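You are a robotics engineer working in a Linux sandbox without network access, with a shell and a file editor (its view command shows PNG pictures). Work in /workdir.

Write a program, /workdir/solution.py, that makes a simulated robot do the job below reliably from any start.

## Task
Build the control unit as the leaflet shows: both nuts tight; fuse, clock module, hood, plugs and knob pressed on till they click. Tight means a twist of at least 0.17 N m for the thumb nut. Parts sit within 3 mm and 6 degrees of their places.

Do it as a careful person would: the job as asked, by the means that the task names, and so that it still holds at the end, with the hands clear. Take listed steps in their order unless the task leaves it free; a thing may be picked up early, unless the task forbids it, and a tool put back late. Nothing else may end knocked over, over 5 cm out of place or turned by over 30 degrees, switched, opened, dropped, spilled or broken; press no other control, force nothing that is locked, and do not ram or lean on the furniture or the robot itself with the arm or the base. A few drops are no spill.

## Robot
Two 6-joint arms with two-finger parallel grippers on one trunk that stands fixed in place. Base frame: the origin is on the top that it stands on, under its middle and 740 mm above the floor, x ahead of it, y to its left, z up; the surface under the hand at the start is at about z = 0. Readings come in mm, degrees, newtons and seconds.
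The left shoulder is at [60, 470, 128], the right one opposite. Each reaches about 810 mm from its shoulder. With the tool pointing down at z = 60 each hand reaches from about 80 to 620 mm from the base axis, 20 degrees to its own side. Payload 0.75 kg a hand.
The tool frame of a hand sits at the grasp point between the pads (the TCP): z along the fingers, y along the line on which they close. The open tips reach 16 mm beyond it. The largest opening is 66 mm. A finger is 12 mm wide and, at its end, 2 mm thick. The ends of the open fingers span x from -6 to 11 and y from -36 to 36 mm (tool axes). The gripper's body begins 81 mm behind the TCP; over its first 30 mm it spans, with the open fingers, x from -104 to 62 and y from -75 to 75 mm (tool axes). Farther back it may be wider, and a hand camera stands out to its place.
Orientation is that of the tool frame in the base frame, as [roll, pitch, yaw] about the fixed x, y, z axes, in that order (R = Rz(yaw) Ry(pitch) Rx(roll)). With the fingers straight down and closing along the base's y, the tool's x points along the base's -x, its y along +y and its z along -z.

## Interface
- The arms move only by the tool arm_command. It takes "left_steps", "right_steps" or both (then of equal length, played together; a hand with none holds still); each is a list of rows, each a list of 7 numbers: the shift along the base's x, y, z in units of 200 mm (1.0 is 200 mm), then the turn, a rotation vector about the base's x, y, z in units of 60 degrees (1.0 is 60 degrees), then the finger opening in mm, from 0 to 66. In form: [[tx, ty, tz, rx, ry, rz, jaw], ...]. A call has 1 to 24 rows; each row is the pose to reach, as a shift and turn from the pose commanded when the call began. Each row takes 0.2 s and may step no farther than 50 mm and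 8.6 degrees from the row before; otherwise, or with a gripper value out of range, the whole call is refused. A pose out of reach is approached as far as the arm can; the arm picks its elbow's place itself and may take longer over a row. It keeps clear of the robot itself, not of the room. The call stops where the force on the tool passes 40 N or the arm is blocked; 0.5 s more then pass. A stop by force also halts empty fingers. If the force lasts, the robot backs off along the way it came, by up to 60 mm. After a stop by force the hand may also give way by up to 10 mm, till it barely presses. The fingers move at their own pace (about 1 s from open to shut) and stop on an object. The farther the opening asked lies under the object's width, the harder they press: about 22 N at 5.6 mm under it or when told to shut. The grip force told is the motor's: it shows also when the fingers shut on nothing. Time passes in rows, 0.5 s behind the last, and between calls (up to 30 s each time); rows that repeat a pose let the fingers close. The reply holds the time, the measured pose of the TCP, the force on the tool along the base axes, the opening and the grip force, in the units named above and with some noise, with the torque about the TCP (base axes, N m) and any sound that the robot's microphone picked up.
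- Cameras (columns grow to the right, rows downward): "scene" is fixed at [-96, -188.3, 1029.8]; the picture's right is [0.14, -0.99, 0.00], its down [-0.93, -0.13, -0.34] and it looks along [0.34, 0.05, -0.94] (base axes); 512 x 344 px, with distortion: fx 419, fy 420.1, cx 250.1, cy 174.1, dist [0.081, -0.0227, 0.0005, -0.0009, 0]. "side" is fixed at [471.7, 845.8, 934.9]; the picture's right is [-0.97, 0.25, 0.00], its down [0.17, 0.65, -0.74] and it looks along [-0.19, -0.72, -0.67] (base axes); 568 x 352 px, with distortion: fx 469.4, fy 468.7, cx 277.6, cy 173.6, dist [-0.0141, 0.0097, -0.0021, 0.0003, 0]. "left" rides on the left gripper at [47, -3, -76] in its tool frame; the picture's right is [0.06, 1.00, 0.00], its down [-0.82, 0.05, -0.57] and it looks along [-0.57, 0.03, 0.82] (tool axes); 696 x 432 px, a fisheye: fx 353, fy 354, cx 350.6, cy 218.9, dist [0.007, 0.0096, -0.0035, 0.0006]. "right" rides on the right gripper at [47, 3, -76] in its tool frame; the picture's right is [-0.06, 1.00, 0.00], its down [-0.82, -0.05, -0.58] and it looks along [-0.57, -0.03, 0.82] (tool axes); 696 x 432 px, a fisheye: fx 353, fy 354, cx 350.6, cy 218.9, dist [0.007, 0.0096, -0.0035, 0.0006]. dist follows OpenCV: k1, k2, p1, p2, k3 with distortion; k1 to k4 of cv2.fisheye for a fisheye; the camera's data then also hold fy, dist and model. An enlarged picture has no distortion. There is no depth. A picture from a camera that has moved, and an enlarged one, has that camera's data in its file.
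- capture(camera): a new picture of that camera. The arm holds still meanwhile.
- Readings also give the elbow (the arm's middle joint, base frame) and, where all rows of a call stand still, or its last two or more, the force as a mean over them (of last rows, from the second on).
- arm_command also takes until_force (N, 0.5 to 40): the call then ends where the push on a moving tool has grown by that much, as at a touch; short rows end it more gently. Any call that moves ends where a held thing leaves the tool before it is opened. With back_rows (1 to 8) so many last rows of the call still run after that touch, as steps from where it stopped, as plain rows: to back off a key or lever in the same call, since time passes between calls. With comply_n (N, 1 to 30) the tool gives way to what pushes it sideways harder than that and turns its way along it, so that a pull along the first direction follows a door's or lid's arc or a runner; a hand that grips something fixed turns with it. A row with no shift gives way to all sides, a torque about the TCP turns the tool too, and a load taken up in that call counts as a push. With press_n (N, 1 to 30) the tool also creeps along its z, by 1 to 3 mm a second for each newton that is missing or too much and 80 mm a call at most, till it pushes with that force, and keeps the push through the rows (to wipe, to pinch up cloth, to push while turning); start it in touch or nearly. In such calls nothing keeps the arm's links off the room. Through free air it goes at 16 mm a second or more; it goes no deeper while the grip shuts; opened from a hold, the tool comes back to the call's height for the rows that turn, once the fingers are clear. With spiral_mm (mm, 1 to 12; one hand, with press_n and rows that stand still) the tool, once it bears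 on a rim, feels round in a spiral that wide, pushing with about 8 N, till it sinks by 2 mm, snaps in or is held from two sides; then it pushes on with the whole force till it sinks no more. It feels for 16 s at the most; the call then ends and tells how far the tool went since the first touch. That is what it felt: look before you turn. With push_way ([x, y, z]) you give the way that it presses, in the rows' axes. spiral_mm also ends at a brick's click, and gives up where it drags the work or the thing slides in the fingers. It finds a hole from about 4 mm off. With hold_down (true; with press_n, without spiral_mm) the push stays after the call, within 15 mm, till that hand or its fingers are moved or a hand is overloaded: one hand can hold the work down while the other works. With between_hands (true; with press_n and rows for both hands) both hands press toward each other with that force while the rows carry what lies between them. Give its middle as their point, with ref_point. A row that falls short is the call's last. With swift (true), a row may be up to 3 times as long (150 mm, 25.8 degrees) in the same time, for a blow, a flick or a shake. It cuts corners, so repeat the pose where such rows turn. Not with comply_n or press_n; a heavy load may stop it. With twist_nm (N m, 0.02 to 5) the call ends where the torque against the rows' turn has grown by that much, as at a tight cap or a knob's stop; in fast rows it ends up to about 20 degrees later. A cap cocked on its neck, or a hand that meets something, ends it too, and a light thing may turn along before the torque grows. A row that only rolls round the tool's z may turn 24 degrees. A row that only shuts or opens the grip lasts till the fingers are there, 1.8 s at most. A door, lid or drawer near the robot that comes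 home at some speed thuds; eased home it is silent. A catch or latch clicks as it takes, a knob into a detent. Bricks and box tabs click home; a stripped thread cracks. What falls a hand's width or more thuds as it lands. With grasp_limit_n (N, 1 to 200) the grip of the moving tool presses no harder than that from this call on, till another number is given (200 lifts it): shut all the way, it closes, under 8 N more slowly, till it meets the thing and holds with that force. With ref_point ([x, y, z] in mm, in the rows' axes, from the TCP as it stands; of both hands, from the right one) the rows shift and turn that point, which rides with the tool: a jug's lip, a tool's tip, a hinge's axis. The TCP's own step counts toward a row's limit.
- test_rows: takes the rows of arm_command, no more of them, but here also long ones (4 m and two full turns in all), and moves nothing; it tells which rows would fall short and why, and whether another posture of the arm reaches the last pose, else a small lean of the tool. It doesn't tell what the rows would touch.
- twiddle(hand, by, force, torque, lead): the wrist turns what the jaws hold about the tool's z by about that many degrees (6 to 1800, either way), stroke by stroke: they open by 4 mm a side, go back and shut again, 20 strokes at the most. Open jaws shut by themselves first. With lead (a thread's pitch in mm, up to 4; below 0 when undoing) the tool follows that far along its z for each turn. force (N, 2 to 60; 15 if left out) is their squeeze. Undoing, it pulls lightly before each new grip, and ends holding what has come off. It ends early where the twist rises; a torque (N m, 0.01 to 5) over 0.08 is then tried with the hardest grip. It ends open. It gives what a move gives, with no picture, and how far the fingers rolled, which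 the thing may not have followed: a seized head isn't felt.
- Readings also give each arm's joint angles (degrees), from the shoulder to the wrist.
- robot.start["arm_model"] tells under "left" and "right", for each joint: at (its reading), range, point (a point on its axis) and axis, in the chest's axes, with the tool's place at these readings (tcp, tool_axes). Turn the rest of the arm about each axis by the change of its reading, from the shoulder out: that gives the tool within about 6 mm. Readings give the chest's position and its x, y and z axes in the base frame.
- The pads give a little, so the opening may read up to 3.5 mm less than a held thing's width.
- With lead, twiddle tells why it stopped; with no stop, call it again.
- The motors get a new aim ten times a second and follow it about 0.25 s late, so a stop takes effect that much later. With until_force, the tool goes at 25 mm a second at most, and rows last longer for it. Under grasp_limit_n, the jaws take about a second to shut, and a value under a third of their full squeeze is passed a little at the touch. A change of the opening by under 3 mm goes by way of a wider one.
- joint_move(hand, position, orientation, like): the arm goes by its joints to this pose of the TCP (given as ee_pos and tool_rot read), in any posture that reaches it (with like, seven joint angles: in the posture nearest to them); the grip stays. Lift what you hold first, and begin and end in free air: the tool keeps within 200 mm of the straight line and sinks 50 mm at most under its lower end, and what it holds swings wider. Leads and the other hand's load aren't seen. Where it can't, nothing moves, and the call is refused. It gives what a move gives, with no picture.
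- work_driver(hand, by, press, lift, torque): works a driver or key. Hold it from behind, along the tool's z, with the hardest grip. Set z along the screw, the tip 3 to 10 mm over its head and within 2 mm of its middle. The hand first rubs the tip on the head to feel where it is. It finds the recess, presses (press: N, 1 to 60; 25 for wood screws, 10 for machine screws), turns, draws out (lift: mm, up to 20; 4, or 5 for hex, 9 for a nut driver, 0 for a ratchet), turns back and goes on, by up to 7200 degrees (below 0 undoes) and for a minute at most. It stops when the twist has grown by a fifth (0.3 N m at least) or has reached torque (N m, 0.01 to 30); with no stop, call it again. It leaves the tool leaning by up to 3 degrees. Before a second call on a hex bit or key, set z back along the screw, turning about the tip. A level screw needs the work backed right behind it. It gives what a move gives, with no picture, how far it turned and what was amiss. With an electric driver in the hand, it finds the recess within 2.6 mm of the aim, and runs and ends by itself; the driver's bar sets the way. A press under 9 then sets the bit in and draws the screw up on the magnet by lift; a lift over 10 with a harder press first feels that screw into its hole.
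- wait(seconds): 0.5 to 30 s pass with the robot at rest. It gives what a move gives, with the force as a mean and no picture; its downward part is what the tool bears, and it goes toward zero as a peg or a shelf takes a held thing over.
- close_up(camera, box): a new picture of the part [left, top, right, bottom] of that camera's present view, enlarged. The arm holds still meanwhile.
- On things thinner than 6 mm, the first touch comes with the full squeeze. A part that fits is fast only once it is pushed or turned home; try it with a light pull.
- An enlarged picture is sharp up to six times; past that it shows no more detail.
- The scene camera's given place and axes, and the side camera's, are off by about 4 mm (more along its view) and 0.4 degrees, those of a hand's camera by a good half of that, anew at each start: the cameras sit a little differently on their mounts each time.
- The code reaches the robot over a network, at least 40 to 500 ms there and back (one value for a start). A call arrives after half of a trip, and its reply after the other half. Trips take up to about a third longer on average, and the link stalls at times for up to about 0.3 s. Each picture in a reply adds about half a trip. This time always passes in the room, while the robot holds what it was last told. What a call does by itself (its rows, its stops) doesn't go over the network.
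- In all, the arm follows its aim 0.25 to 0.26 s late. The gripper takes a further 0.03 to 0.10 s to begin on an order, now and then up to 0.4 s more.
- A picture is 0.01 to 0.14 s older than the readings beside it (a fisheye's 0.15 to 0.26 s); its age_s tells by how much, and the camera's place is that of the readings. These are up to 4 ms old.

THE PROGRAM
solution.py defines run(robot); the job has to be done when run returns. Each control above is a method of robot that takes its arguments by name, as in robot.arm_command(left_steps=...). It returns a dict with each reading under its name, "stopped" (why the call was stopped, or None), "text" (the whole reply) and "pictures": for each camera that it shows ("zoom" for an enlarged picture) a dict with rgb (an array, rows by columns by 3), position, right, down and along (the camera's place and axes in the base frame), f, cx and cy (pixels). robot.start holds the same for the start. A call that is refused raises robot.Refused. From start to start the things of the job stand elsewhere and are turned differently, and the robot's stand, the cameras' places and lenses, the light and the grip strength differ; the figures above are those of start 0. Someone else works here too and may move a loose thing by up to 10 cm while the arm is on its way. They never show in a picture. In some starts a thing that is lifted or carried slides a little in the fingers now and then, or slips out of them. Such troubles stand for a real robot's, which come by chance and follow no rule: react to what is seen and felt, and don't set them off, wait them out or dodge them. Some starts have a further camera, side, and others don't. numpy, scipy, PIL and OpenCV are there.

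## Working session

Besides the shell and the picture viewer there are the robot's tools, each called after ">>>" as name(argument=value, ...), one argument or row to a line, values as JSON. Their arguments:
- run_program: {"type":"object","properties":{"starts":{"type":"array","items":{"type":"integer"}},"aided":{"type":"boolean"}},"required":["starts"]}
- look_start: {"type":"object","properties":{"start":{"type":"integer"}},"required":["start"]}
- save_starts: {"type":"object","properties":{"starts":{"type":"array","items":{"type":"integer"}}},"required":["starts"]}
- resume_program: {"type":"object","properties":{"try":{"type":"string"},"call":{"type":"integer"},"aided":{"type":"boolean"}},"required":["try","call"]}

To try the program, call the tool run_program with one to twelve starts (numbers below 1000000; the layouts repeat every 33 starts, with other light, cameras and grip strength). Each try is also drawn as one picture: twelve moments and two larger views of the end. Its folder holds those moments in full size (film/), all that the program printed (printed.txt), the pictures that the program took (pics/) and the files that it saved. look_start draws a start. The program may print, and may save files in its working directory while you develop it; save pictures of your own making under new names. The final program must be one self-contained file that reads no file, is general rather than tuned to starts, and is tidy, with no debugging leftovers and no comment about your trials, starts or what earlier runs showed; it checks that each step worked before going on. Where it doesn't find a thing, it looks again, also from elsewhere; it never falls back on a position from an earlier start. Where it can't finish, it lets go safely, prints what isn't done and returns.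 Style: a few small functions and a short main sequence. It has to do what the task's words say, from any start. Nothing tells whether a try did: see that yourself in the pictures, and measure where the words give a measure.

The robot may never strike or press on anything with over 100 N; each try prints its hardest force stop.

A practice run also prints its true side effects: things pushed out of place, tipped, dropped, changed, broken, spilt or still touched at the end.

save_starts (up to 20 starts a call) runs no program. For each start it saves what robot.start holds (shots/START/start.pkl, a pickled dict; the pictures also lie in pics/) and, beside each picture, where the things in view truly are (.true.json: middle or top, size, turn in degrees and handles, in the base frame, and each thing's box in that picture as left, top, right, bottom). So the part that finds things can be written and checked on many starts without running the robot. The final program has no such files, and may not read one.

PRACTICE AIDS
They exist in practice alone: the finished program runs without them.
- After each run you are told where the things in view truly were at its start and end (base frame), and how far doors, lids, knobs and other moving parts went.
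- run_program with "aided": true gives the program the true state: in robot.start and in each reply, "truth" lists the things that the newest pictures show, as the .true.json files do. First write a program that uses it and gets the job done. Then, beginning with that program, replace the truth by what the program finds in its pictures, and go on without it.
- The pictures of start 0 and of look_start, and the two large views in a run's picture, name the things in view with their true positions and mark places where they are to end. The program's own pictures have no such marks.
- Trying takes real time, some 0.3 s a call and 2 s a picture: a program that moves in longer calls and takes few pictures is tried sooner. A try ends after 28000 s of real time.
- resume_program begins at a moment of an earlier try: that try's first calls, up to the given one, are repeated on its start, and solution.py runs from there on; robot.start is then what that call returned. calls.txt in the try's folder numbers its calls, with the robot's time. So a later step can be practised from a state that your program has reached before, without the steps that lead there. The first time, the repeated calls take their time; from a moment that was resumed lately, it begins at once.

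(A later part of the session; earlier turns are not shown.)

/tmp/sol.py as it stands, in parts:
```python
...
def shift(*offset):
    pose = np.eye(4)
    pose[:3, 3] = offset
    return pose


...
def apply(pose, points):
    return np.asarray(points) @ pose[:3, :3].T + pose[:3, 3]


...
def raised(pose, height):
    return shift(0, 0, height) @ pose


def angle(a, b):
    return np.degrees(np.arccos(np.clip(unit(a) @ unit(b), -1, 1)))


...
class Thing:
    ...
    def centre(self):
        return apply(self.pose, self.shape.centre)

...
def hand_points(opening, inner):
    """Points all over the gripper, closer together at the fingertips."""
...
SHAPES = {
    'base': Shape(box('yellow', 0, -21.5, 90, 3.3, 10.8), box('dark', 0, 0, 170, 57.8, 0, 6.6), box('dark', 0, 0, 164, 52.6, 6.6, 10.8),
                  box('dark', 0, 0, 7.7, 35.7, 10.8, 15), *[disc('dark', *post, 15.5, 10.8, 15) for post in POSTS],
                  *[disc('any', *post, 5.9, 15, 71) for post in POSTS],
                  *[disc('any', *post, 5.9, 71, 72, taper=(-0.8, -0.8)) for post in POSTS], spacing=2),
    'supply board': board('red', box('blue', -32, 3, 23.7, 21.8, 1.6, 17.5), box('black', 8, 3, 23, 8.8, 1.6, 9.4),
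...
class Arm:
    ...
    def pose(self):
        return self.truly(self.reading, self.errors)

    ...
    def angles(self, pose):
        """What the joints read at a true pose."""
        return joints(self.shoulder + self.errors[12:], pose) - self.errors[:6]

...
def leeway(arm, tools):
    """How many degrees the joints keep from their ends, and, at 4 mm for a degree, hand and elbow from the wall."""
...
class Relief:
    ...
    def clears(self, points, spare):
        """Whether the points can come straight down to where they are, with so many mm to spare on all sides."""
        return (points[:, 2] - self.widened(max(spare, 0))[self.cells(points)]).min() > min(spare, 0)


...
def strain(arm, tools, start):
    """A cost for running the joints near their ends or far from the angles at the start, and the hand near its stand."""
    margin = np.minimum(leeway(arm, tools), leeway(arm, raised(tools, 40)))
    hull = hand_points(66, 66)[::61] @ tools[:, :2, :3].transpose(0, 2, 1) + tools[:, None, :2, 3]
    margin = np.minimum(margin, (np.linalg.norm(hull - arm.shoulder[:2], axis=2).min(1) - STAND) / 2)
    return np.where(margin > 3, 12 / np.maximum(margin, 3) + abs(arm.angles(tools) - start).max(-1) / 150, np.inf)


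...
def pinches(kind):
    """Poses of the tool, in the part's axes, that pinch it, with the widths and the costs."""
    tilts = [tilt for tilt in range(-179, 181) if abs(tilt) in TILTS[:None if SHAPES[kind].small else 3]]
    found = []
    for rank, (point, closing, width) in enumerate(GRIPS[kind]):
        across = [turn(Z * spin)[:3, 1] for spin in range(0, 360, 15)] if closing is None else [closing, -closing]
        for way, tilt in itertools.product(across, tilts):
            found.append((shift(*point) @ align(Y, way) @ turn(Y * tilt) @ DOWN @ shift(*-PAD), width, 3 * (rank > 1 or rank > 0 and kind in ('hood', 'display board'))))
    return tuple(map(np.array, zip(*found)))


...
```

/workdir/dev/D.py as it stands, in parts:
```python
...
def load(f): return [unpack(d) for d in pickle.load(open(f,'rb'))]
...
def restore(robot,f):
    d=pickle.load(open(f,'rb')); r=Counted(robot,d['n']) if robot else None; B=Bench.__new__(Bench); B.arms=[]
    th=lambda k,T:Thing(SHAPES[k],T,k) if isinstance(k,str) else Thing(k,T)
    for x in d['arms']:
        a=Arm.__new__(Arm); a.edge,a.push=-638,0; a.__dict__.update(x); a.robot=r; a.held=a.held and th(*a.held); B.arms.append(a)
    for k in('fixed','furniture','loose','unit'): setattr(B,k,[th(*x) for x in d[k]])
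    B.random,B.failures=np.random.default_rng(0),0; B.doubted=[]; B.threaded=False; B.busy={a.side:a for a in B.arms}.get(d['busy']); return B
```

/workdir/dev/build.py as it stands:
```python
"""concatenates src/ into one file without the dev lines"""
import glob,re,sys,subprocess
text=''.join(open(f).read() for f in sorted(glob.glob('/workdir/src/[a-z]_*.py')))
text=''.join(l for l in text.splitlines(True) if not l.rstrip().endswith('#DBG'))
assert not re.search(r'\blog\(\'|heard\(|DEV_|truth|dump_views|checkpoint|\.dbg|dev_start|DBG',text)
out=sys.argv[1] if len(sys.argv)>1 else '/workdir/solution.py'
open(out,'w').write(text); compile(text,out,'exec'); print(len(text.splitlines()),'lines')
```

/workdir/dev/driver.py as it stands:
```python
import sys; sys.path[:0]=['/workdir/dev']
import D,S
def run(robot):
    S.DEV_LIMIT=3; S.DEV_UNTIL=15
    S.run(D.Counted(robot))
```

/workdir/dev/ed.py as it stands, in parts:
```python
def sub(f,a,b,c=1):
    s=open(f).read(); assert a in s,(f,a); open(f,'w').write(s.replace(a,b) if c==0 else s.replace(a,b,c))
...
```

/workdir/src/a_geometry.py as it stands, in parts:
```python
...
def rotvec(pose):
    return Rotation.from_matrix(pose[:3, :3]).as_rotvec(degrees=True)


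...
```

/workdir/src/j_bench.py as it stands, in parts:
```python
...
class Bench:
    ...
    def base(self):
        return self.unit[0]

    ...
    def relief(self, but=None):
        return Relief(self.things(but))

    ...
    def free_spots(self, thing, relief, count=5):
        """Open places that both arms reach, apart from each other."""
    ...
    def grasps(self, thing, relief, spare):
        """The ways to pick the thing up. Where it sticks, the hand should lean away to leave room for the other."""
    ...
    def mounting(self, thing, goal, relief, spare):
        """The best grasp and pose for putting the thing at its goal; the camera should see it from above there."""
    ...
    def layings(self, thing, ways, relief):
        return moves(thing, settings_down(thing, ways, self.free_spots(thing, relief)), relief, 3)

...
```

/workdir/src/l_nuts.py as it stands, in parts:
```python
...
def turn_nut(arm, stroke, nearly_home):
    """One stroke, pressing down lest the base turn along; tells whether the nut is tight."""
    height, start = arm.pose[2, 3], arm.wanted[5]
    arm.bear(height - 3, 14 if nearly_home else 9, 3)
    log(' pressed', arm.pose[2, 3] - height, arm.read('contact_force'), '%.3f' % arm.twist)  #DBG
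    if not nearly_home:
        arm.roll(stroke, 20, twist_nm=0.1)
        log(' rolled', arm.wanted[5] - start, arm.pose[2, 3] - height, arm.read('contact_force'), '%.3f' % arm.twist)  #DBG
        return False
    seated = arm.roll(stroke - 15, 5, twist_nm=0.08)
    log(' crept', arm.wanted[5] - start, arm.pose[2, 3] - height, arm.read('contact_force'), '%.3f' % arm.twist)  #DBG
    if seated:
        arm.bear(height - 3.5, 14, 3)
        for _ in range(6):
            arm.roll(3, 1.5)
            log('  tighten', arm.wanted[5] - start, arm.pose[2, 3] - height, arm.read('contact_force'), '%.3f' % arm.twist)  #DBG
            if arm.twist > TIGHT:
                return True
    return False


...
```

```bash
cd /workdir && sed -i 's/arm.bear(height - 3, 14 if nearly_home else 9, 3)/arm.bear(height - 3, 14 if nearly_home else 12, 3)/' src/l_nuts.py && cat dev/D.py | head -120; cat dev/S.py
```

```text
"""dev helpers"""
import pickle,json,glob,time
from S import *
def pack(v,**kw):
    d={k:x for k,x in v.__dict__.items() if k in('pose','focal','centre','dist','reading','jaw','mask')}
    d['png']=cv2.imencode('.png',v.rgb)[1]; d['side']=v.arm.side if hasattr(v,'arm') else None; d.update(kw); return d
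def unpack(d):
    v=View.__new__(View); v.__dict__.update(d); v.rgb=cv2.imdecode(d['png'],1); v.blurred={}; return v
def load(f): return [unpack(d) for d in pickle.load(open(f,'rb'))]
def dump(vs,f): pickle.dump(vs,open(f,'wb'))
def truth_of(start):
    th={}
    for f in sorted(glob.glob(f'/workdir/shots/{start%33}/pics/*.true.json')):
        for t in json.load(open(f))['things']: th[(t['name'],tuple(t['centre']))]=t
    return list(th.values())
import os
def start_no(): return int(os.getcwd().split('start')[-1].split('_')[0])
def quick_arms(robot):
    arms=[Arm(robot,s) for s in ('left','right')]
    for a,e in zip(arms,pickle.load(open(f'/workdir/data/errors{start_no()}.pkl','rb'))): a.errors=e
    sv=load(f'/workdir/data/survey{start_no()}.pkl'); dress(sv,sv)
    for a in arms: a.grey=[v.arm.grey for v in sv if v.side==a.side][0]
    return arms

class FakeArm: pass
def dress(vs,survey):
    """gives loaded views their arm's grey and fingers"""
    G=np.stack(np.meshgrid(np.arange(450,50,-8.),np.arange(300,-500,-8.),[0],indexing='ij'),-1).reshape(-1,3)
    arms={}
    for side in ('left','right'):
        a=arms[side]=FakeArm(); a.side=side; px=[]
        for v in survey:
            if v.side!=side: continue
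            uv=v.pixels(G[v.shows(G)&(unit(v.pose[:3,3]-G)[...,2]>0.62)]).astype(int); uv=uv[v.mask[uv[:,1],uv[:,0]]>0]; px.append(v.rgb[uv[:,1],uv[:,0]])
        a.grey=np.median(np.vstack(px),axis=0)
    for v in vs:
        v.arm=arms[v.side]; s=1 if v.side=='right' else -1
        M=shift(47,2.8*s,-75.8); M[:3,:3]=Rotation.from_matrix(np.array([[-.06*s,1,0],[-.82,-.05*s,-.575],[-.57,-.035*s,.82]]).T).as_matrix()
        v.cover=[Thing(Solid(hand(v.jaw+5,v.jaw-5).blocks[4:]),v.pose@inverse(M))]
    return vs
def kind_of(t):
    n=t['name']
    if 'plug' in n: return 'green plug' if t['size'][0]>22 else 'orange plug'
    return {'control unit base':'base','control unit hood':'hood','thumb nut':'nut','control knob':'knob','blade fuse':'fuse'}.get(n,n)
def overlay(v,items,gain=1.0):
    im=(np.clip(v.rgb/v.arm.grey*0.5*gain,0,1)**0.75*255).astype(np.uint8)[...,::-1].copy()
    for t in items:
        sp,P=seen(t,t.shape.edges,v,items,5000)
        for p in v.pixels(P): cv2.circle(im,(int(p[0]*16),int(p[1]*16)),16,(255,0,255),-1,cv2.LINE_AA,4)
    return im
def true_things(s):
    return [Thing(SHAPES[k],T,k) for k,q,T,t in pickle.load(open(f'/workdir/data/true{s}.pkl','rb'))]
def save_ov(v,items,name): cv2.imwrite(name+'.jpg',overlay(v,items))
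class FakeRobot:
    def __init__(s,n): s.start=pickle.load(open(f'/workdir/shots/{n}/start.pkl','rb'))
def quick_bench(robot,n=None):
    n=start_no() if n is None else n
    B=Bench(robot); sv=load(f'/workdir/data/survey{n}.pkl'); dress(sv,sv)
    for a,e in zip(B.arms,pickle.load(open(f'/workdir/data/errors{n}.pkl','rb'))):
        a.errors=e; a.grey=[v.arm.grey for v in sv if v.side==a.side][0]
    B.arms[1].edge=bench_edge([v for v in sv if v.side=="right"])
    W=true_things(n); B.unit=[t for t in W if t.kind=='base']; B.loose=[t for t in W if t.kind!='base']; B.loose=[settled(t,Relief([Thing(SHAPES[k],T,k) for k,T in pickle.load(open(f'/workdir/data/found{n}.pkl','rb')) if k in FURNITURE])) for t in B.loose]; B.views=sv
    F=[Thing(SHAPES[k],T,k) for k,T in pickle.load(open(f'/workdir/data/found{n}.pkl','rb'))]
    B.furniture=[t for t in F if t.kind in FURNITURE]; B.fixed+=leaflets(pickle.load(open(f'/workdir/data/cloud{n}.pkl','rb')))
    return B

class Counted:
    """counts the calls, for checkpoints"""
    def __init__(s,robot,n=0): s.robot,s.n,s.start,s.Refused=robot,n,robot.start,robot.Refused
    def __getattr__(s,name):
        def f(**kw): s.n+=1; return getattr(s.robot,name)(**kw)
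        return f
def checkpoint(B,tag):
    r=B.arms[0].robot; strip=lambda ts:[(t.kind or t.shape,t.pose) for t in ts]
    d=dict(n=r.n,arms=[{k:(v if k!='held' or v is None else strip([v])[0]) for k,v in a.__dict__.items() if k!='robot'} for a in B.arms],busy=B.busy and B.busy.side,**{k:strip(getattr(B,k)) for k in('fixed','furniture','loose','unit')})
    for a in d['arms']: a['reply']={k:v for k,v in a['reply'].items() if k!='pictures'}
    dump(d,'ck_%s.pkl'%tag); log('checkpoint',tag,'call',r.n,'clock',max(a.reply['clock'] for a in B.arms))
def restore(robot,f):
    d=pickle.load(open(f,'rb')); r=Counted(robot,d['n']) if robot else None; B=Bench.__new__(Bench); B.arms=[]
    th=lambda k,T:Thing(SHAPES[k],T,k) if isinstance(k,str) else Thing(k,T)
    for x in d['arms']:
        a=Arm.__new__(Arm); a.edge,a.push=-638,0; a.__dict__.update(x); a.robot=r; a.held=a.held and th(*a.held); B.arms.append(a)
    for k in('fixed','furniture','loose','unit'): setattr(B,k,[th(*x) for x in d[k]])
    B.random,B.failures=np.random.default_rng(0),0; B.doubted=[]; B.threaded=False; B.busy={a.side:a for a in B.arms}.get(d['busy']); return B
"""loads all source pieces into one namespace"""
import glob,os
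os.environ.setdefault('OPENBLAS_NUM_THREADS','1')
for _f in sorted(glob.glob('/workdir/src/[a-z]_*.py')):
    exec(compile(open(_f).read(),_f,'exec'),globals())
np.set_printoptions(precision=2,suppress=True,linewidth=200)
cv2.setNumThreads(1)
_pics=[0]
def log(*a,pic=None):
    import D
    if pic is not None:
        _pics[0]+=1; D.save_ov(pic[0],pic[1],'p%03d_%s'%(_pics[0],str(a[0]).replace(' ','_'))); a=a+('[p%d]'%_pics[0],)
    with open('log.txt','a') as f: print(*[('%.2f'%x if isinstance(x,(float,np.floating)) else x.round(1) if isinstance(x,np.ndarray) else x) for x in a],file=f)
def jlog(a):
    import pickle
    if hasattr(a,'dbg') and 'runs' in os.getcwd():
        with open('jlog.pkl','ab') as f: pickle.dump((a.side,a.reply['clock'],a.shoulder,*a.dbg,a.wanted,a.ways,joints(a.shoulder,a.reading),a.read('contact_force')),f)

def heard(reply):
    for l in reply['text'].split('\n'):
        if l.strip() and not l.startswith(('left_','right_','chest','clock','stops so far')) and 'joints allow' not in l and ('pics/' not in l) and 'taken' not in l and 'times; it has' not in l: log('   **',l)
def dump_views(views):
    import D
    D.dump([D.pack(v) for v in views],'survey%d.pkl'%len(glob.glob('survey*.pkl')))
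DEV_LIMIT,DEV_UNTIL,DEV_RESUME=9,99,None
def checkpoint(B,tag):
    import D; D.checkpoint(B,tag)
def dev_start(B,steps):
    import D
    if DEV_RESUME:
        B=D.restore(B.arms[0].robot.robot,DEV_RESUME); steps=steps[len(B.unit)-1:]
    return B,steps

_truth=[[]]
_heard=heard
def heard(reply):
    _heard(reply)
    if reply.get('truth'): _truth[0]=reply['truth']
def truth(arm): return ' '.join('%s:%s' % (t['name'][-4:],t['yaw'])+(':%s'%t['centre'][2] if 'nut' in t['name'] else '') for t in _truth[0] if isinstance(t,dict) and t['name'] in ('thumb nut','control unit base'))
```

```bash
cd /workdir && mkdir -p /tmp/w && cd /tmp/w && cat > t.py <<'E'
import sys; sys.path[:0]=['/workdir/dev']
from D import *
B=restore(None,'/workdir/runs/034_start27/ck_11.pkl')
h=[t for t in B.loose if t.kind=='hood'][0]; goal=B.base.pose@shift(0,0,6.6)
print(h.pose, B.arms[1].edge, [(t.kind,t.centre.round()) for t in B.loose+B.furniture])
for d in [(0,0,0),(-0.2,0.2,0.4),(0.5,-0.5,0),(1,1,0),(-1,-1,0)]:
  t=h.at(h.pose@shift(*d)); B.loose=[t]+[x for x in B.loose if x.kind!='hood']
  rel=B.relief(t)
  for spare in (2,0,-3):
    gs=B.grasps(t,rel,spare); m=B.mounting(t,goal,rel,spare)
    print(d,spare,len(gs),[(g.arm.side[0],round(angle(-(t.pose@g.pose)[:3,2],Z)),round(g.pose[0,3]),round(g.cost,1)) for g in gs[:8]],bool(m), len(list(itertools.islice(B.layings(t,gs[:60],rel),50))))
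  print(B.free_spots(t,rel))
E
python3 t.py
```

```text
[[   1.     -0.02    0.    272.72]
 [   0.02    1.     -0.   -442.89]
 [  -0.      0.      1.     -1.63]
 [   0.      0.      0.      1.  ]] -588 [('hood', array([ 273., -443.,   37.])), ('orange plug', array([115.,  16.,  13.])), ('green plug', array([408.,  34.,  13.])), ('knob', array([348., 206.,  23.])), ('tray', array([321., 188.,   8.])), ('foam', array([324., 334.,  25.])), ('', array([285., 470.,  20.])), ('rack', array([ 269., -209.,    5.]))]
(0, 0, 0) 2 13 [('r', 0, 3, np.float64(1.8)), ('r', 12, 6, np.float64(2.5)), ('r', 12, 1, np.float64(2.7)), ('r', 25, 8, np.float64(3.4)), ('r', 0, 28, np.float64(4.8)), ('r', 0, -22, np.float64(5.0)), ('r', 12, 31, np.float64(5.5)), ('r', 12, -19, np.float64(5.6))] False 0
(0, 0, 0) 0 13 [('r', 0, 3, np.float64(1.8)), ('r', 12, 6, np.float64(2.5)), ('r', 12, 1, np.float64(2.7)), ('r', 25, 8, np.float64(3.4)), ('r', 0, 28, np.float64(4.8)), ('r', 0, -22, np.float64(5.0)), ('r', 12, 31, np.float64(5.5)), ('r', 12, -19, np.float64(5.6))] False 0
(0, 0, 0) -3 13 [('r', 0, 3, np.float64(1.8)), ('r', 12, 6, np.float64(2.5)), ('r', 12, 1, np.float64(2.7)), ('r', 25, 8, np.float64(3.4)), ('r', 0, 28, np.float64(4.8)), ('r', 0, -22, np.float64(5.0)), ('r', 12, 31, np.float64(5.5)), ('r', 12, -19, np.float64(5.6))] False 0
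[]
(-0.2, 0.2, 0.4) 2 13 [('r', 0, 3, np.float64(1.8)), ('r', 12, 6, np.float64(2.5)), ('r', 12, 1, np.float64(2.7)), ('r', 25, 8, np.float64(3.4)), ('r', 0, 28, np.float64(4.8)), ('r', 0, -22, np.float64(5.0)), ('r', 12, 31, np.float64(5.5)), ('r', 12, -19, np.float64(5.6))] False 0
(-0.2, 0.2, 0.4) 0 13 [('r', 0, 3, np.float64(1.8)), ('r', 12, 6, np.float64(2.5)), ('r', 12, 1, np.float64(2.7)), ('r', 25, 8, np.float64(3.4)), ('r', 0, 28, np.float64(4.8)), ('r', 0, -22, np.float64(5.0)), ('r', 12, 31, np.float64(5.5)), ('r', 12, -19, np.float64(5.6))] False 0
(-0.2, 0.2, 0.4) -3 13 [('r', 0, 3, np.float64(1.8)), ('r', 12, 6, np.float64(2.5)), ('r', 12, 1, np.float64(2.7)), ('r', 25, 8, np.float64(3.4)), ('r', 0, 28, np.float64(4.8)), ('r', 0, -22, np.float64(5.0)), ('r', 12, 31, np.float64(5.5)), ('r', 12, -19, np.float64(5.6))] False 0
[]
(0.5, -0.5, 0) 2 13 [('r', 0, 3, np.float64(1.8)), ('r', 12, 6, np.float64(2.5)), ('r', 12, 1, np.float64(2.7)), ('r', 25, 8, np.float64(3.4)), ('r', 0, 28, np.float64(4.8)), ('r', 0, -22, np.float64(5.0)), ('r', 12, 31, np.float64(5.5)), ('r', 12, -19, np.float64(5.6))] False 0
(0.5, -0.5, 0) 0 13 [('r', 0, 3, np.float64(1.8)), ('r', 12, 6, np.float64(2.5)), ('r', 12, 1, np.float64(2.7)), ('r', 25, 8, np.float64(3.4)), ('r', 0, 28, np.float64(4.8)), ('r', 0, -22, np.float64(5.0)), ('r', 12, 31, np.float64(5.5)), ('r', 12, -19, np.float64(5.6))] False 0
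(0.5, -0.5, 0) -3 13 [('r', 0, 3, np.float64(1.8)), ('r', 12, 6, np.float64(2.5)), ('r', 12, 1, np.float64(2.7)), ('r', 25, 8, np.float64(3.4)), ('r', 0, 28, np.float64(4.8)), ('r', 0, -22, np.float64(5.0)), ('r', 12, 31, np.float64(5.5)), ('r', 12, -19, np.float64(5.6))] False 0
[]
(1, 1, 0) 2 13 [('r', 0, 3, np.float64(1.8)), ('r', 12, 6, np.float64(2.5)), ('r', 12, 1, np.float64(2.7)), ('r', 25, 8, np.float64(3.4)), ('r', 0, 28, np.float64(4.8)), ('r', 0, -22, np.float64(5.0)), ('r', 12, 31, np.float64(5.5)), ('r', 12, -19, np.float64(5.6))] False 0
(1, 1, 0) 0 13 [('r', 0, 3, np.float64(1.8)), ('r', 12, 6, np.float64(2.5)), ('r', 12, 1, np.float64(2.7)), ('r', 25, 8, np.float64(3.4)), ('r', 0, 28, np.float64(4.8)), ('r', 0, -22, np.float64(5.0)), ('r', 12, 31, np.float64(5.5)), ('r', 12, -19, np.float64(5.6))] False 0
(1, 1, 0) -3 13 [('r', 0, 3, np.float64(1.8)), ('r', 12, 6, np.float64(2.5)), ('r', 12, 1, np.float64(2.7)), ('r', 25, 8, np.float64(3.4)), ('r', 0, 28, np.float64(4.8)), ('r', 0, -22, np.float64(5.0)), ('r', 12, 31, np.float64(5.5)), ('r', 12, -19, np.float64(5.6))] False 0
[]
(-1, -1, 0) 2 13 [('r', 0, 3, np.float64(1.8)), ('r', 12, 6, np.float64(2.5)), ('r', 12, 1, np.float64(2.7)), ('r', 25, 8, np.float64(3.4)), ('r', 0, 28, np.float64(4.8)), ('r', 0, -22, np.float64(5.0)), ('r', 12, 31, np.float64(5.5)), ('r', 12, -19, np.float64(5.6))] False 0
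(-1, -1, 0) 0 13 [('r', 0, 3, np.float64(1.8)), ('r', 12, 6, np.float64(2.5)), ('r', 12, 1, np.float64(2.7)), ('r', 25, 8, np.float64(3.4)), ('r', 0, 28, np.float64(4.8)), ('r', 0, -22, np.float64(5.0)), ('r', 12, 31, np.float64(5.5)), ('r', 12, -19, np.float64(5.6))] False 0
(-1, -1, 0) -3 13 [('r', 0, 3, np.float64(1.8)), ('r', 12, 6, np.float64(2.5)), ('r', 12, 1, np.float64(2.7)), ('r', 25, 8, np.float64(3.4)), ('r', 0, 28, np.float64(4.8)), ('r', 0, -22, np.float64(5.0)), ('r', 12, 31, np.float64(5.5)), ('r', 12, -19, np.float64(5.6))] False 0
[]
```

```bash
cd /tmp/w && cat > t.py <<'E'
import sys; sys.path[:0]=['/workdir/dev']
from D import *
B=restore(None,'/workdir/runs/034_start27/ck_11.pkl')
h=[t for t in B.loose if t.kind=='hood'][0]; goal=B.base.pose@shift(0,0,6.6)
print(goal, JOINT_RANGE.T, B.arms[1].errors)
rel=B.relief(h); a=B.arms[1]
for g in B.grasps(h,rel,2):
    T=goal@g.pose
    print(round(angle(-T[:3,2],Z)),g.pose[:3,3].round(),g.pose[:2,0].round(1),'pick',a.angles(h.pose@g.pose).round(),'put',a.angles(T).round(),leeway(a,T).round(1),leeway(a,raised(T,40)).round(1),rel.clears(apply(T,hand_points(g.width+6,g.width)),1))
poses,w,c=pinches('hood')
for P in poses:
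    T=h.pose@P; T2=goal@P
    print(round(angle(-T[:3,2],Z)),P[:3,3].round(),P[:2,0].round(1),a.angles(T).round(),leeway(a,T).round(1),strain(a,T[None],a.wanted).round(1),'| put',leeway(a,T2).round(1))
E
python3 t.py
```

```text
[[ -0.57   0.82  -0.   317.03]
 [ -0.82  -0.57   0.    -4.42]
 [  0.     0.     1.     6.65]
 [  0.     0.     0.     1.  ]] [[-175 -104   24 -175   15 -175]
 [ 175   70  178  175  126  175]] [ 0.44  0.11  0.05 -1.11  0.02  1.99  0.88  2.17 -2.19  0.15 -0.06 -0.04 -0.24  0.76 -0.16]
0 [ 3.  0. 74.] [-1.  0.] pick [  6. -18. 140.   1.  58.   3.] put [  61.   38.   61.    1.   81. -176.] -1.1 -1.1 True
12 [ 6.  0. 74.] [-1.  0.] pick [  5.  -9. 133.   2.  68.   2.] put [  61.   29.   78.   -0.   61. -175.] 0.0 -0.2 True
12 [ 1.  0. 75.] [-1.  0.] pick [  8. -27. 148.  -1.  47.   6.] put [  60.   51.   37.    2.  104. -176.] -1.4 -1.2 True
25 [ 8.  0. 72.] [-0.9  0. ] pick [  5.   1. 125.   3.  79.   1.] put [  62.   22.   93.   -4.   41. -172.] 2.9 2.2 True
0 [28.  0. 74.] [-1.  0.] pick [  6. -13. 136.   1.  58.   3.] put [  61.   32.   71.    1.   77. -176.] -0.8 -0.8 True
0 [-22.   0.  74.] [-1.  0.] pick [  7. -23. 144.   1.  59.   4.] put [  60.   45.   49.    1.   87. -176.] -1.4 -1.4 True
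12 [31.  0. 74.] [-1.  0.] pick [  5.  -5. 128.   2.  69.   2.] put [  62.   24.   86.   -1.   58. -174.] 0.5 0.3 True
12 [-19.   0.  74.] [-1.  0.] pick [  6. -14. 137.   2.  68.   2.] put [  61.   34.   69.   -0.   65. -175.] -0.4 -0.6 True
12 [26.  0. 75.] [-1.  0.] pick [  7. -22. 144.  -0.  46.   5.] put [  60.   43.   53.    2.   96. -176.] -1.3 -1.1 True
25 [33.  0. 72.] [-0.9  0. ] pick [  4.   5. 120.   3.  80.   1.] put [  62.   17.   99.   -4.   38. -171.] 3.9 3.0 True
25 [-17.   0.  72.] [-0.9  0. ] pick [  5.  -4. 130.   3.  78.   1.] put [  61.   26.   85.   -3.   44. -173.] 2.1 1.5 True
12 [-24.   0.  75.] [-1.  0.] pick [  9. -33. 152.  -1.  50.   7.] put [  60.   59.   23.    2.  110. -176.] -1.5 -1.4 True
25 [24.  0. 75.] [-0.9  0. ] pick [  9. -30. 153.  -5.  32.  10.] put [  60.   60.   23.    4.  122. -176.] -1.3 -1.3 True
25 [-1.  0. 75.] [-0.9  0. ] [ 10. -37. 156.  -5.  35.  12.] 15.5 [inf] | put -1.3
12 [ 1.  0. 75.] [-1.  0.] [  8. -27. 148.  -1.  47.   6.] 18.7 [1.1] | put -1.4
0 [ 3.  0. 74.] [-1.  0.] [  6. -18. 140.   1.  58.   3.] 20.7 [1.] | put -1.1
12 [ 6.  0. 74.] [-1.  0.] [  5.  -9. 133.   2.  68.   2.] 21.4 [0.9] | put 0.0
25 [ 8.  0. 72.] [-0.9  0. ] [  5.   1. 125.   3.  79.   1.] 21.5 [0.9] | put 2.9
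25 [ 1.  0. 75.] [0.9 0. ] [   5.   -1.  126.    3.   79. -179.] -3.8 [inf] | put 27.0
12 [-1. -0. 75.] [1. 0.] [   5.  -11.  134.    2.   69. -178.] -2.9 [inf] | put 40.0
0 [-3. -0. 74.] [1. 0.] [   6.  -20.  141.    1.   58. -176.] -1.5 [inf] | put 30.5
12 [-6. -0. 74.] [1. 0.] [   8.  -29.  149.   -1.   47. -174.] 1.2 [inf] | put 7.0
25 [-8. -0. 72.] [0.9 0. ] [  10.  -38.  158.   -6.   35. -168.] 7.4 [inf] | put -1.3
25 [-26.   0.  75.] [-0.9  0. ] [ 12. -44. 160.  -6.  40.  14.] 12.2 [inf] | put -1.4
12 [-24.   0.  75.] [-1.  0.] [  9. -33. 152.  -1.  50.   7.] 17.0 [2.3] | put -1.5
0 [-22.   0.  74.] [-1.  0.] [  7. -23. 144.   1.  59.   4.] 19.6 [1.2] | put -1.4
12 [-19.   0.  74.] [-1.  0.] [  6. -14. 137.   2.  68.   2.] 21.2 [1.] | put -0.4
25 [-17.   0.  72.] [-0.9  0. ] [  5.  -4. 130.   3.  78.   1.] 21.3 [0.9] | put 2.1
25 [-24.   0.  75.] [0.9 0. ] [   5.   -5.  131.    3.   79. -179.] -3.6 [inf] | put 29.8
12 [-26.  -0.  75.] [1. 0.] [   6.  -15.  138.    3.   69. -177.] -2.5 [inf] | put 34.8
0 [-28.  -0.  74.] [1. 0.] [   7.  -25.  145.    1.   59. -176.] -0.7 [inf] | put 20.7
12 [-31.  -0.  74.] [1. 0.] [   9.  -35.  153.   -1.   50. -173.] 2.5 [inf] | put -1.3
25 [-33.  -0.  72.] [0.9 0. ] [  13.  -46.  161.   -6.   40. -165.] 10.0 [inf] | put -1.3
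25 [24.  0. 75.] [-0.9  0. ] [  9. -30. 153.  -5.  32.  10.] 17.3 [1.6] | put -1.3
12 [26.  0. 75.] [-1.  0.] [  7. -22. 144.  -0.  46.   5.] 20.0 [1.1] | put -1.3
0 [28.  0. 74.] [-1.  0.] [  6. -13. 136.   1.  58.   3.] 21.4 [1.] | put -0.8
12 [31.  0. 74.] [-1.  0.] [  5.  -5. 128.   2.  69.   2.] 21.5 [0.9] | put 0.5
25 [33.  0. 72.] [-0.9  0. ] [  4.   5. 120.   3.  80.   1.] 21.6 [0.9] | put 3.9
25 [26.  0. 75.] [0.9 0. ] [   4.    3.  121.    3.   81. -179.] -4.0 [inf] | put 24.5
12 [24. -0. 75.] [1. 0.] [   5.   -6.  129.    2.   69. -178.] -3.3 [inf] | put 44.4
0 [22. -0. 74.] [1. 0.] [   6.  -15.  137.    1.   58. -177.] -2.1 [inf] | put 36.3
12 [19. -0. 74.] [1. 0.] [   7.  -23.  145.   -0.   46. -175.] 0.1 [inf] | put 25.2
25 [17. -0. 72.] [0.9 0. ] [   9.  -31.  154.   -5.   32. -169.] 5.5 [inf] | put -1.3
```

```bash
cd /workdir && python3 -c "
import pickle
s=pickle.load(open('shots/0/start.pkl','rb')); print(s['arm_model']['right']['range'])"; cat src/a_geometry.py | sed -n 1,97p; for r in runs/034_start*; do python3 - <<E
import sys; sys.path[:0]=['/workdir/dev']
from D import *
B=restore(None,'$r/ck_1.pkl'); h=[t for t in B.loose if t.kind=='hood']
print('$r',[(t.centre.round(),rotvec(t.pose).round()) for t in h], B.base.centre.round(), rotvec(B.base.pose).round())
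E
done
```

```text
[[-175.0, 175.0], [-104.0, 70.0], [0.0, 0.0], [2.0, 178.0], [-175.0, 175.0], [-105.0, 126.0], [-175.0, 175.0]]
"""Builds the control unit shown on the leaflet.

Lengths are in mm and angles in degrees. A pose is a 4 x 4 matrix in the base frame.
"""
import functools
import itertools
from dataclasses import dataclass, field

import cv2
import numpy as np
from scipy.spatial.transform import Rotation

# ---------------------------------------------------------------- geometry

X, Y, Z = np.eye(3)
DOWN = np.diag([-1.0, 1.0, -1.0, 1.0])


def unit(v):
    return v / np.sqrt(np.einsum('...i,...i->...', v, v) + 1e-18)[..., None]


def shift(*offset):
    pose = np.eye(4)
    pose[:3, 3] = offset
    return pose


def turn(rotvec):
    pose = np.tile(np.eye(4), np.shape(rotvec)[:-1] + (1, 1))
    pose[..., :3, :3] = Rotation.from_rotvec(rotvec, degrees=True).as_matrix()
    return pose


def rotvec(pose):
    return Rotation.from_matrix(pose[:3, :3]).as_rotvec(degrees=True)


def inverse(pose):
    return np.linalg.inv(pose)


def apply(pose, points):
    return np.asarray(points) @ pose[:3, :3].T + pose[:3, 3]


def nudged(pose, step):
    """The pose shifted by step[:3] and turned about its own origin by step[3:], in base axes."""
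    moved = turn(step[3:]) @ pose
    moved[:3, 3] = pose[:3, 3] + step[:3]
    return moved


def gap(start, end):
    """The step that takes one pose to the other."""
    return np.r_[end[:3, 3] - start[:3, 3], rotvec(end[:3, :3] @ start[:3, :3].T)]


def raised(pose, height):
    return shift(0, 0, height) @ pose


def angle(a, b):
    return np.degrees(np.arccos(np.clip(unit(a) @ unit(b), -1, 1)))


def align(a, b):
    """The least turn that takes one direction to the other."""
    return turn(angle(a, b) * unit(np.cross(a, b + 1e-6 * X + 1e-7 * Z * (a[0] != 0))))


def wrap(degrees):
    return (degrees + 180) % 360 - 180


# ---------------------------------------------------------------- kinematics

JOINT_RANGE = np.array([[-175, 175], [-104, 70], [24, 178], [-175, 175], [15, 126], [-175, 175]])
UPPER_ARM, FOREARM, HAND = np.array([60.0, 0, 300]), 300.0, 199.7


def forward(shoulder, q):
    """The tool's pose at the joint angles q."""
    return (shift(*shoulder) @ turn(Z * q[0]) @ turn(Y * q[1]) @ shift(*UPPER_ARM) @ turn(Y * q[2])
            @ shift(0, 0, FOREARM) @ turn(Z * q[3]) @ turn(Y * q[4]) @ turn(Z * q[5]) @ shift(0, 0, HAND))


def joints(shoulder, pose):
    """The joint angles (elbow up) that give a pose, or a stack of poses, or that come nearest."""
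    x, y, z = (pose[..., :3, 3] - HAND * pose[..., :3, 2] - shoulder).T
    upper, crank = np.linalg.norm(UPPER_ARM), np.arctan2(UPPER_ARM[0], UPPER_ARM[2])
    bend = np.arccos(np.clip((x ** 2 + y ** 2 + z ** 2 - upper ** 2 - FOREARM ** 2) / (2 * upper * FOREARM), -1, 0.98))
    slope = np.arctan2(np.hypot(x, y), z) - np.arctan2(FOREARM * np.sin(bend), upper + FOREARM * np.cos(bend))
    waist = np.arctan2(y, x)
    r = (turn(-np.degrees(slope + bend)[..., None] * Y) @ turn(-np.degrees(waist)[..., None] * Z) @ pose).T
    wrist = np.arctan2(r[2, 1], r[2, 0]), np.arccos(np.clip(r[2, 2], -1, 1)), np.arctan2(r[1, 2], -r[0, 2])
    return np.degrees([waist, slope - crank, bend + crank, *wrist]).T
runs/034_start20 [(array([ 427., -404.,   38.]), array([-0., -0., 98.]))] [277. -64.  35.] [ -0.   0. 117.]
runs/034_start21 [(array([ 281., -404.,   38.]), array([   0.,    0., -110.]))] [268.  13.  36.] [  -1.    0. -158.]
runs/034_start22 [(array([ 341., -501.,   38.]), array([ -0.,   0., 143.]))] [230. -58.  36.] [-0. -0. 31.]
runs/034_start23 [(array([ 380., -526.,   39.]), array([-0., -0., 27.]))] [ 147. -131.   37.] [ 0. -0. 77.]
runs/034_start24 [(array([ 260., -514.,   39.]), array([  0.,  -1., -44.]))] [260. -38.  38.] [ -0.  -0. -87.]
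runs/034_start25 [(array([ 315., -405.,   39.]), array([ 0., -0., -0.]))] [217. -76.  36.] [  0.  -0. 177.]
runs/034_start26 [(array([ 269., -480.,   37.]), array([-0.,  1., 98.]))] [382. -96.  34.] [  0.   0. -54.]
runs/034_start27 [(array([ 273., -443.,   37.]), array([-0.,  0.,  1.]))] [307.   3.  36.] [  -0.   -0. -105.]
runs/034_start28 [(array([ 240., -433.,   41.]), array([   1.,   -2., -111.]))] [209.  10.  35.] [-0. -0. 10.]
runs/034_start29 [(array([ 365., -511.,   39.]), array([ 0.,  0., 55.]))] [266. -78.  35.] [-0.  0. 79.]
```

```bash
cd /workdir && python3 - <<'E'
import sys; sys.path[:0]=['dev']
from ed import *
sub('src/i_planning.py',"TILTS[:None if SHAPES[kind].small else 3]]","TILTS[:None if SHAPES[kind].small else 3 + (kind == 'hood')]]")
sub('dev/D.py',"B.threaded=False;","B.brought=B.threaded=False;")
sub('dev/driver.py',"S.DEV_LIMIT=3","S.DEV_LIMIT=4")
E
ls runs | sed 's/.*start//' | sort -n | uniq -c | awk '{printf "%s:%s ",$2,$1}'; echo; cd /tmp/w; python3 t.py | grep "^35" | head; cd /workdir; sed -n '/^def install/,/^def work_on/p' src/m_main.py; python3 dev/build.py /tmp/w/sol.py; cp dev/driver.py solution.py; cp -r src bak/src_run035; df -h /workdir | tail -1
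```

```text
0:17 1:9 2:13 3:9 4:5 5:6 6:2 7:7 8:4 9:3 10:2 11:8 12:3 13:2 14:2 15:1 16:3 17:3 18:6 19:1 20:1 21:1 22:1 23:1 24:1 25:1 26:1 27:1 28:1 29:1 
35 [ 9.  0. 71.] [-0.8  0. ] pick [  4.   8. 120.   3.  87.   1.] put [  62.   18.  102.   -9.   25. -166.] 8.7 6.4 True
35 [34.  0. 71.] [-0.8  0. ] pick [  4.  12. 114.   3.  89.   1.] put [  63.   14.  108.  -11.   23. -164.] 7.9 7.9 True
35 [-16.   0.  71.] [-0.8  0. ] pick [  5.   4. 125.   4.  86.   1.] put [  62.   22.   96.   -8.   27. -168.] 6.9 5.1 True
35 [-3.  0. 75.] [-0.8  0. ] [ 13. -43. 163. -15.  26.  22.] 11.1 [inf] | put -3.3
35 [ 9.  0. 71.] [-0.8  0. ] [  4.   8. 120.   3.  87.   1.] 21.5 [0.9] | put 8.7
35 [ 3.  0. 75.] [0.8 0. ] [   4.    6.  121.    3.   87. -179.] -4.3 [inf] | put 11.1
35 [-9. -0. 71.] [0.8 0. ] [  14.  -44.  165.  -16.   26. -156.] 10.8 [inf] | put -2.9
35 [-28.   0.  75.] [-0.8  0. ] [ 17. -52. 166. -16.  33.  26.] 5.7 [inf] | put -3.0
35 [-16.   0.  71.] [-0.8  0. ] [  5.   4. 125.   4.  86.   1.] 21.4 [0.9] | put 6.9
35 [-22.   0.  75.] [0.8 0. ] [   5.    3.  126.    4.   86. -179.] -4.1 [inf] | put 13.6
def install(bench, steps, clicks):
    """Does the first of the steps, or what is left to do of it, and sees that the part sits at its place."""
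    def clicked():
        return kind in CLICKING and bench.clicks > clicks

    kinds = [step[0] for step in steps]
    kind, place, entry = kinds[0], shift(*steps[0][1]), steps[0][2]
    height = inspect(bench, kind, place, entry) if bench.brought and not clicked() else None
    if height is None and not clicked() and not bench.threaded:
        if bench.failures and sum(thing.kind == kind for thing in bench.loose) < kinds.count(kind):
            bench.loose += bench.strays(kind)
        if 'nut' in kinds and not bench.failures:
            draw_near(bench)
        mount(bench, kind, place, entry)
        height = None if clicked() else inspect(bench, kind, place, entry)
    if height is not None and kind in CLICKING and not clicked():
        press(bench, apply(raised(bench.base.pose @ place, height), [0, 2.5 * (kind == 'hood'), SHAPES[kind].corners[:, 2].max()]))
        bench.brought = bench.failures % 2 == 0  # after two presses in vain the part is looked for anew
    if kind == 'nut' and (height is not None or bench.threaded):
        screw_down(bench, place, height or 0)
    elif not (clicked() if kind in CLICKING else height is not None and height < 3.2):
        raise Trouble(f'the {kind} is not home')
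    bench.unit.append(Thing(SHAPES[kind], bench.base.pose @ place, kind))


def work_on(bench, steps):
1869 lines
/dev/vda        252G  8.8G   73G  11% /
```

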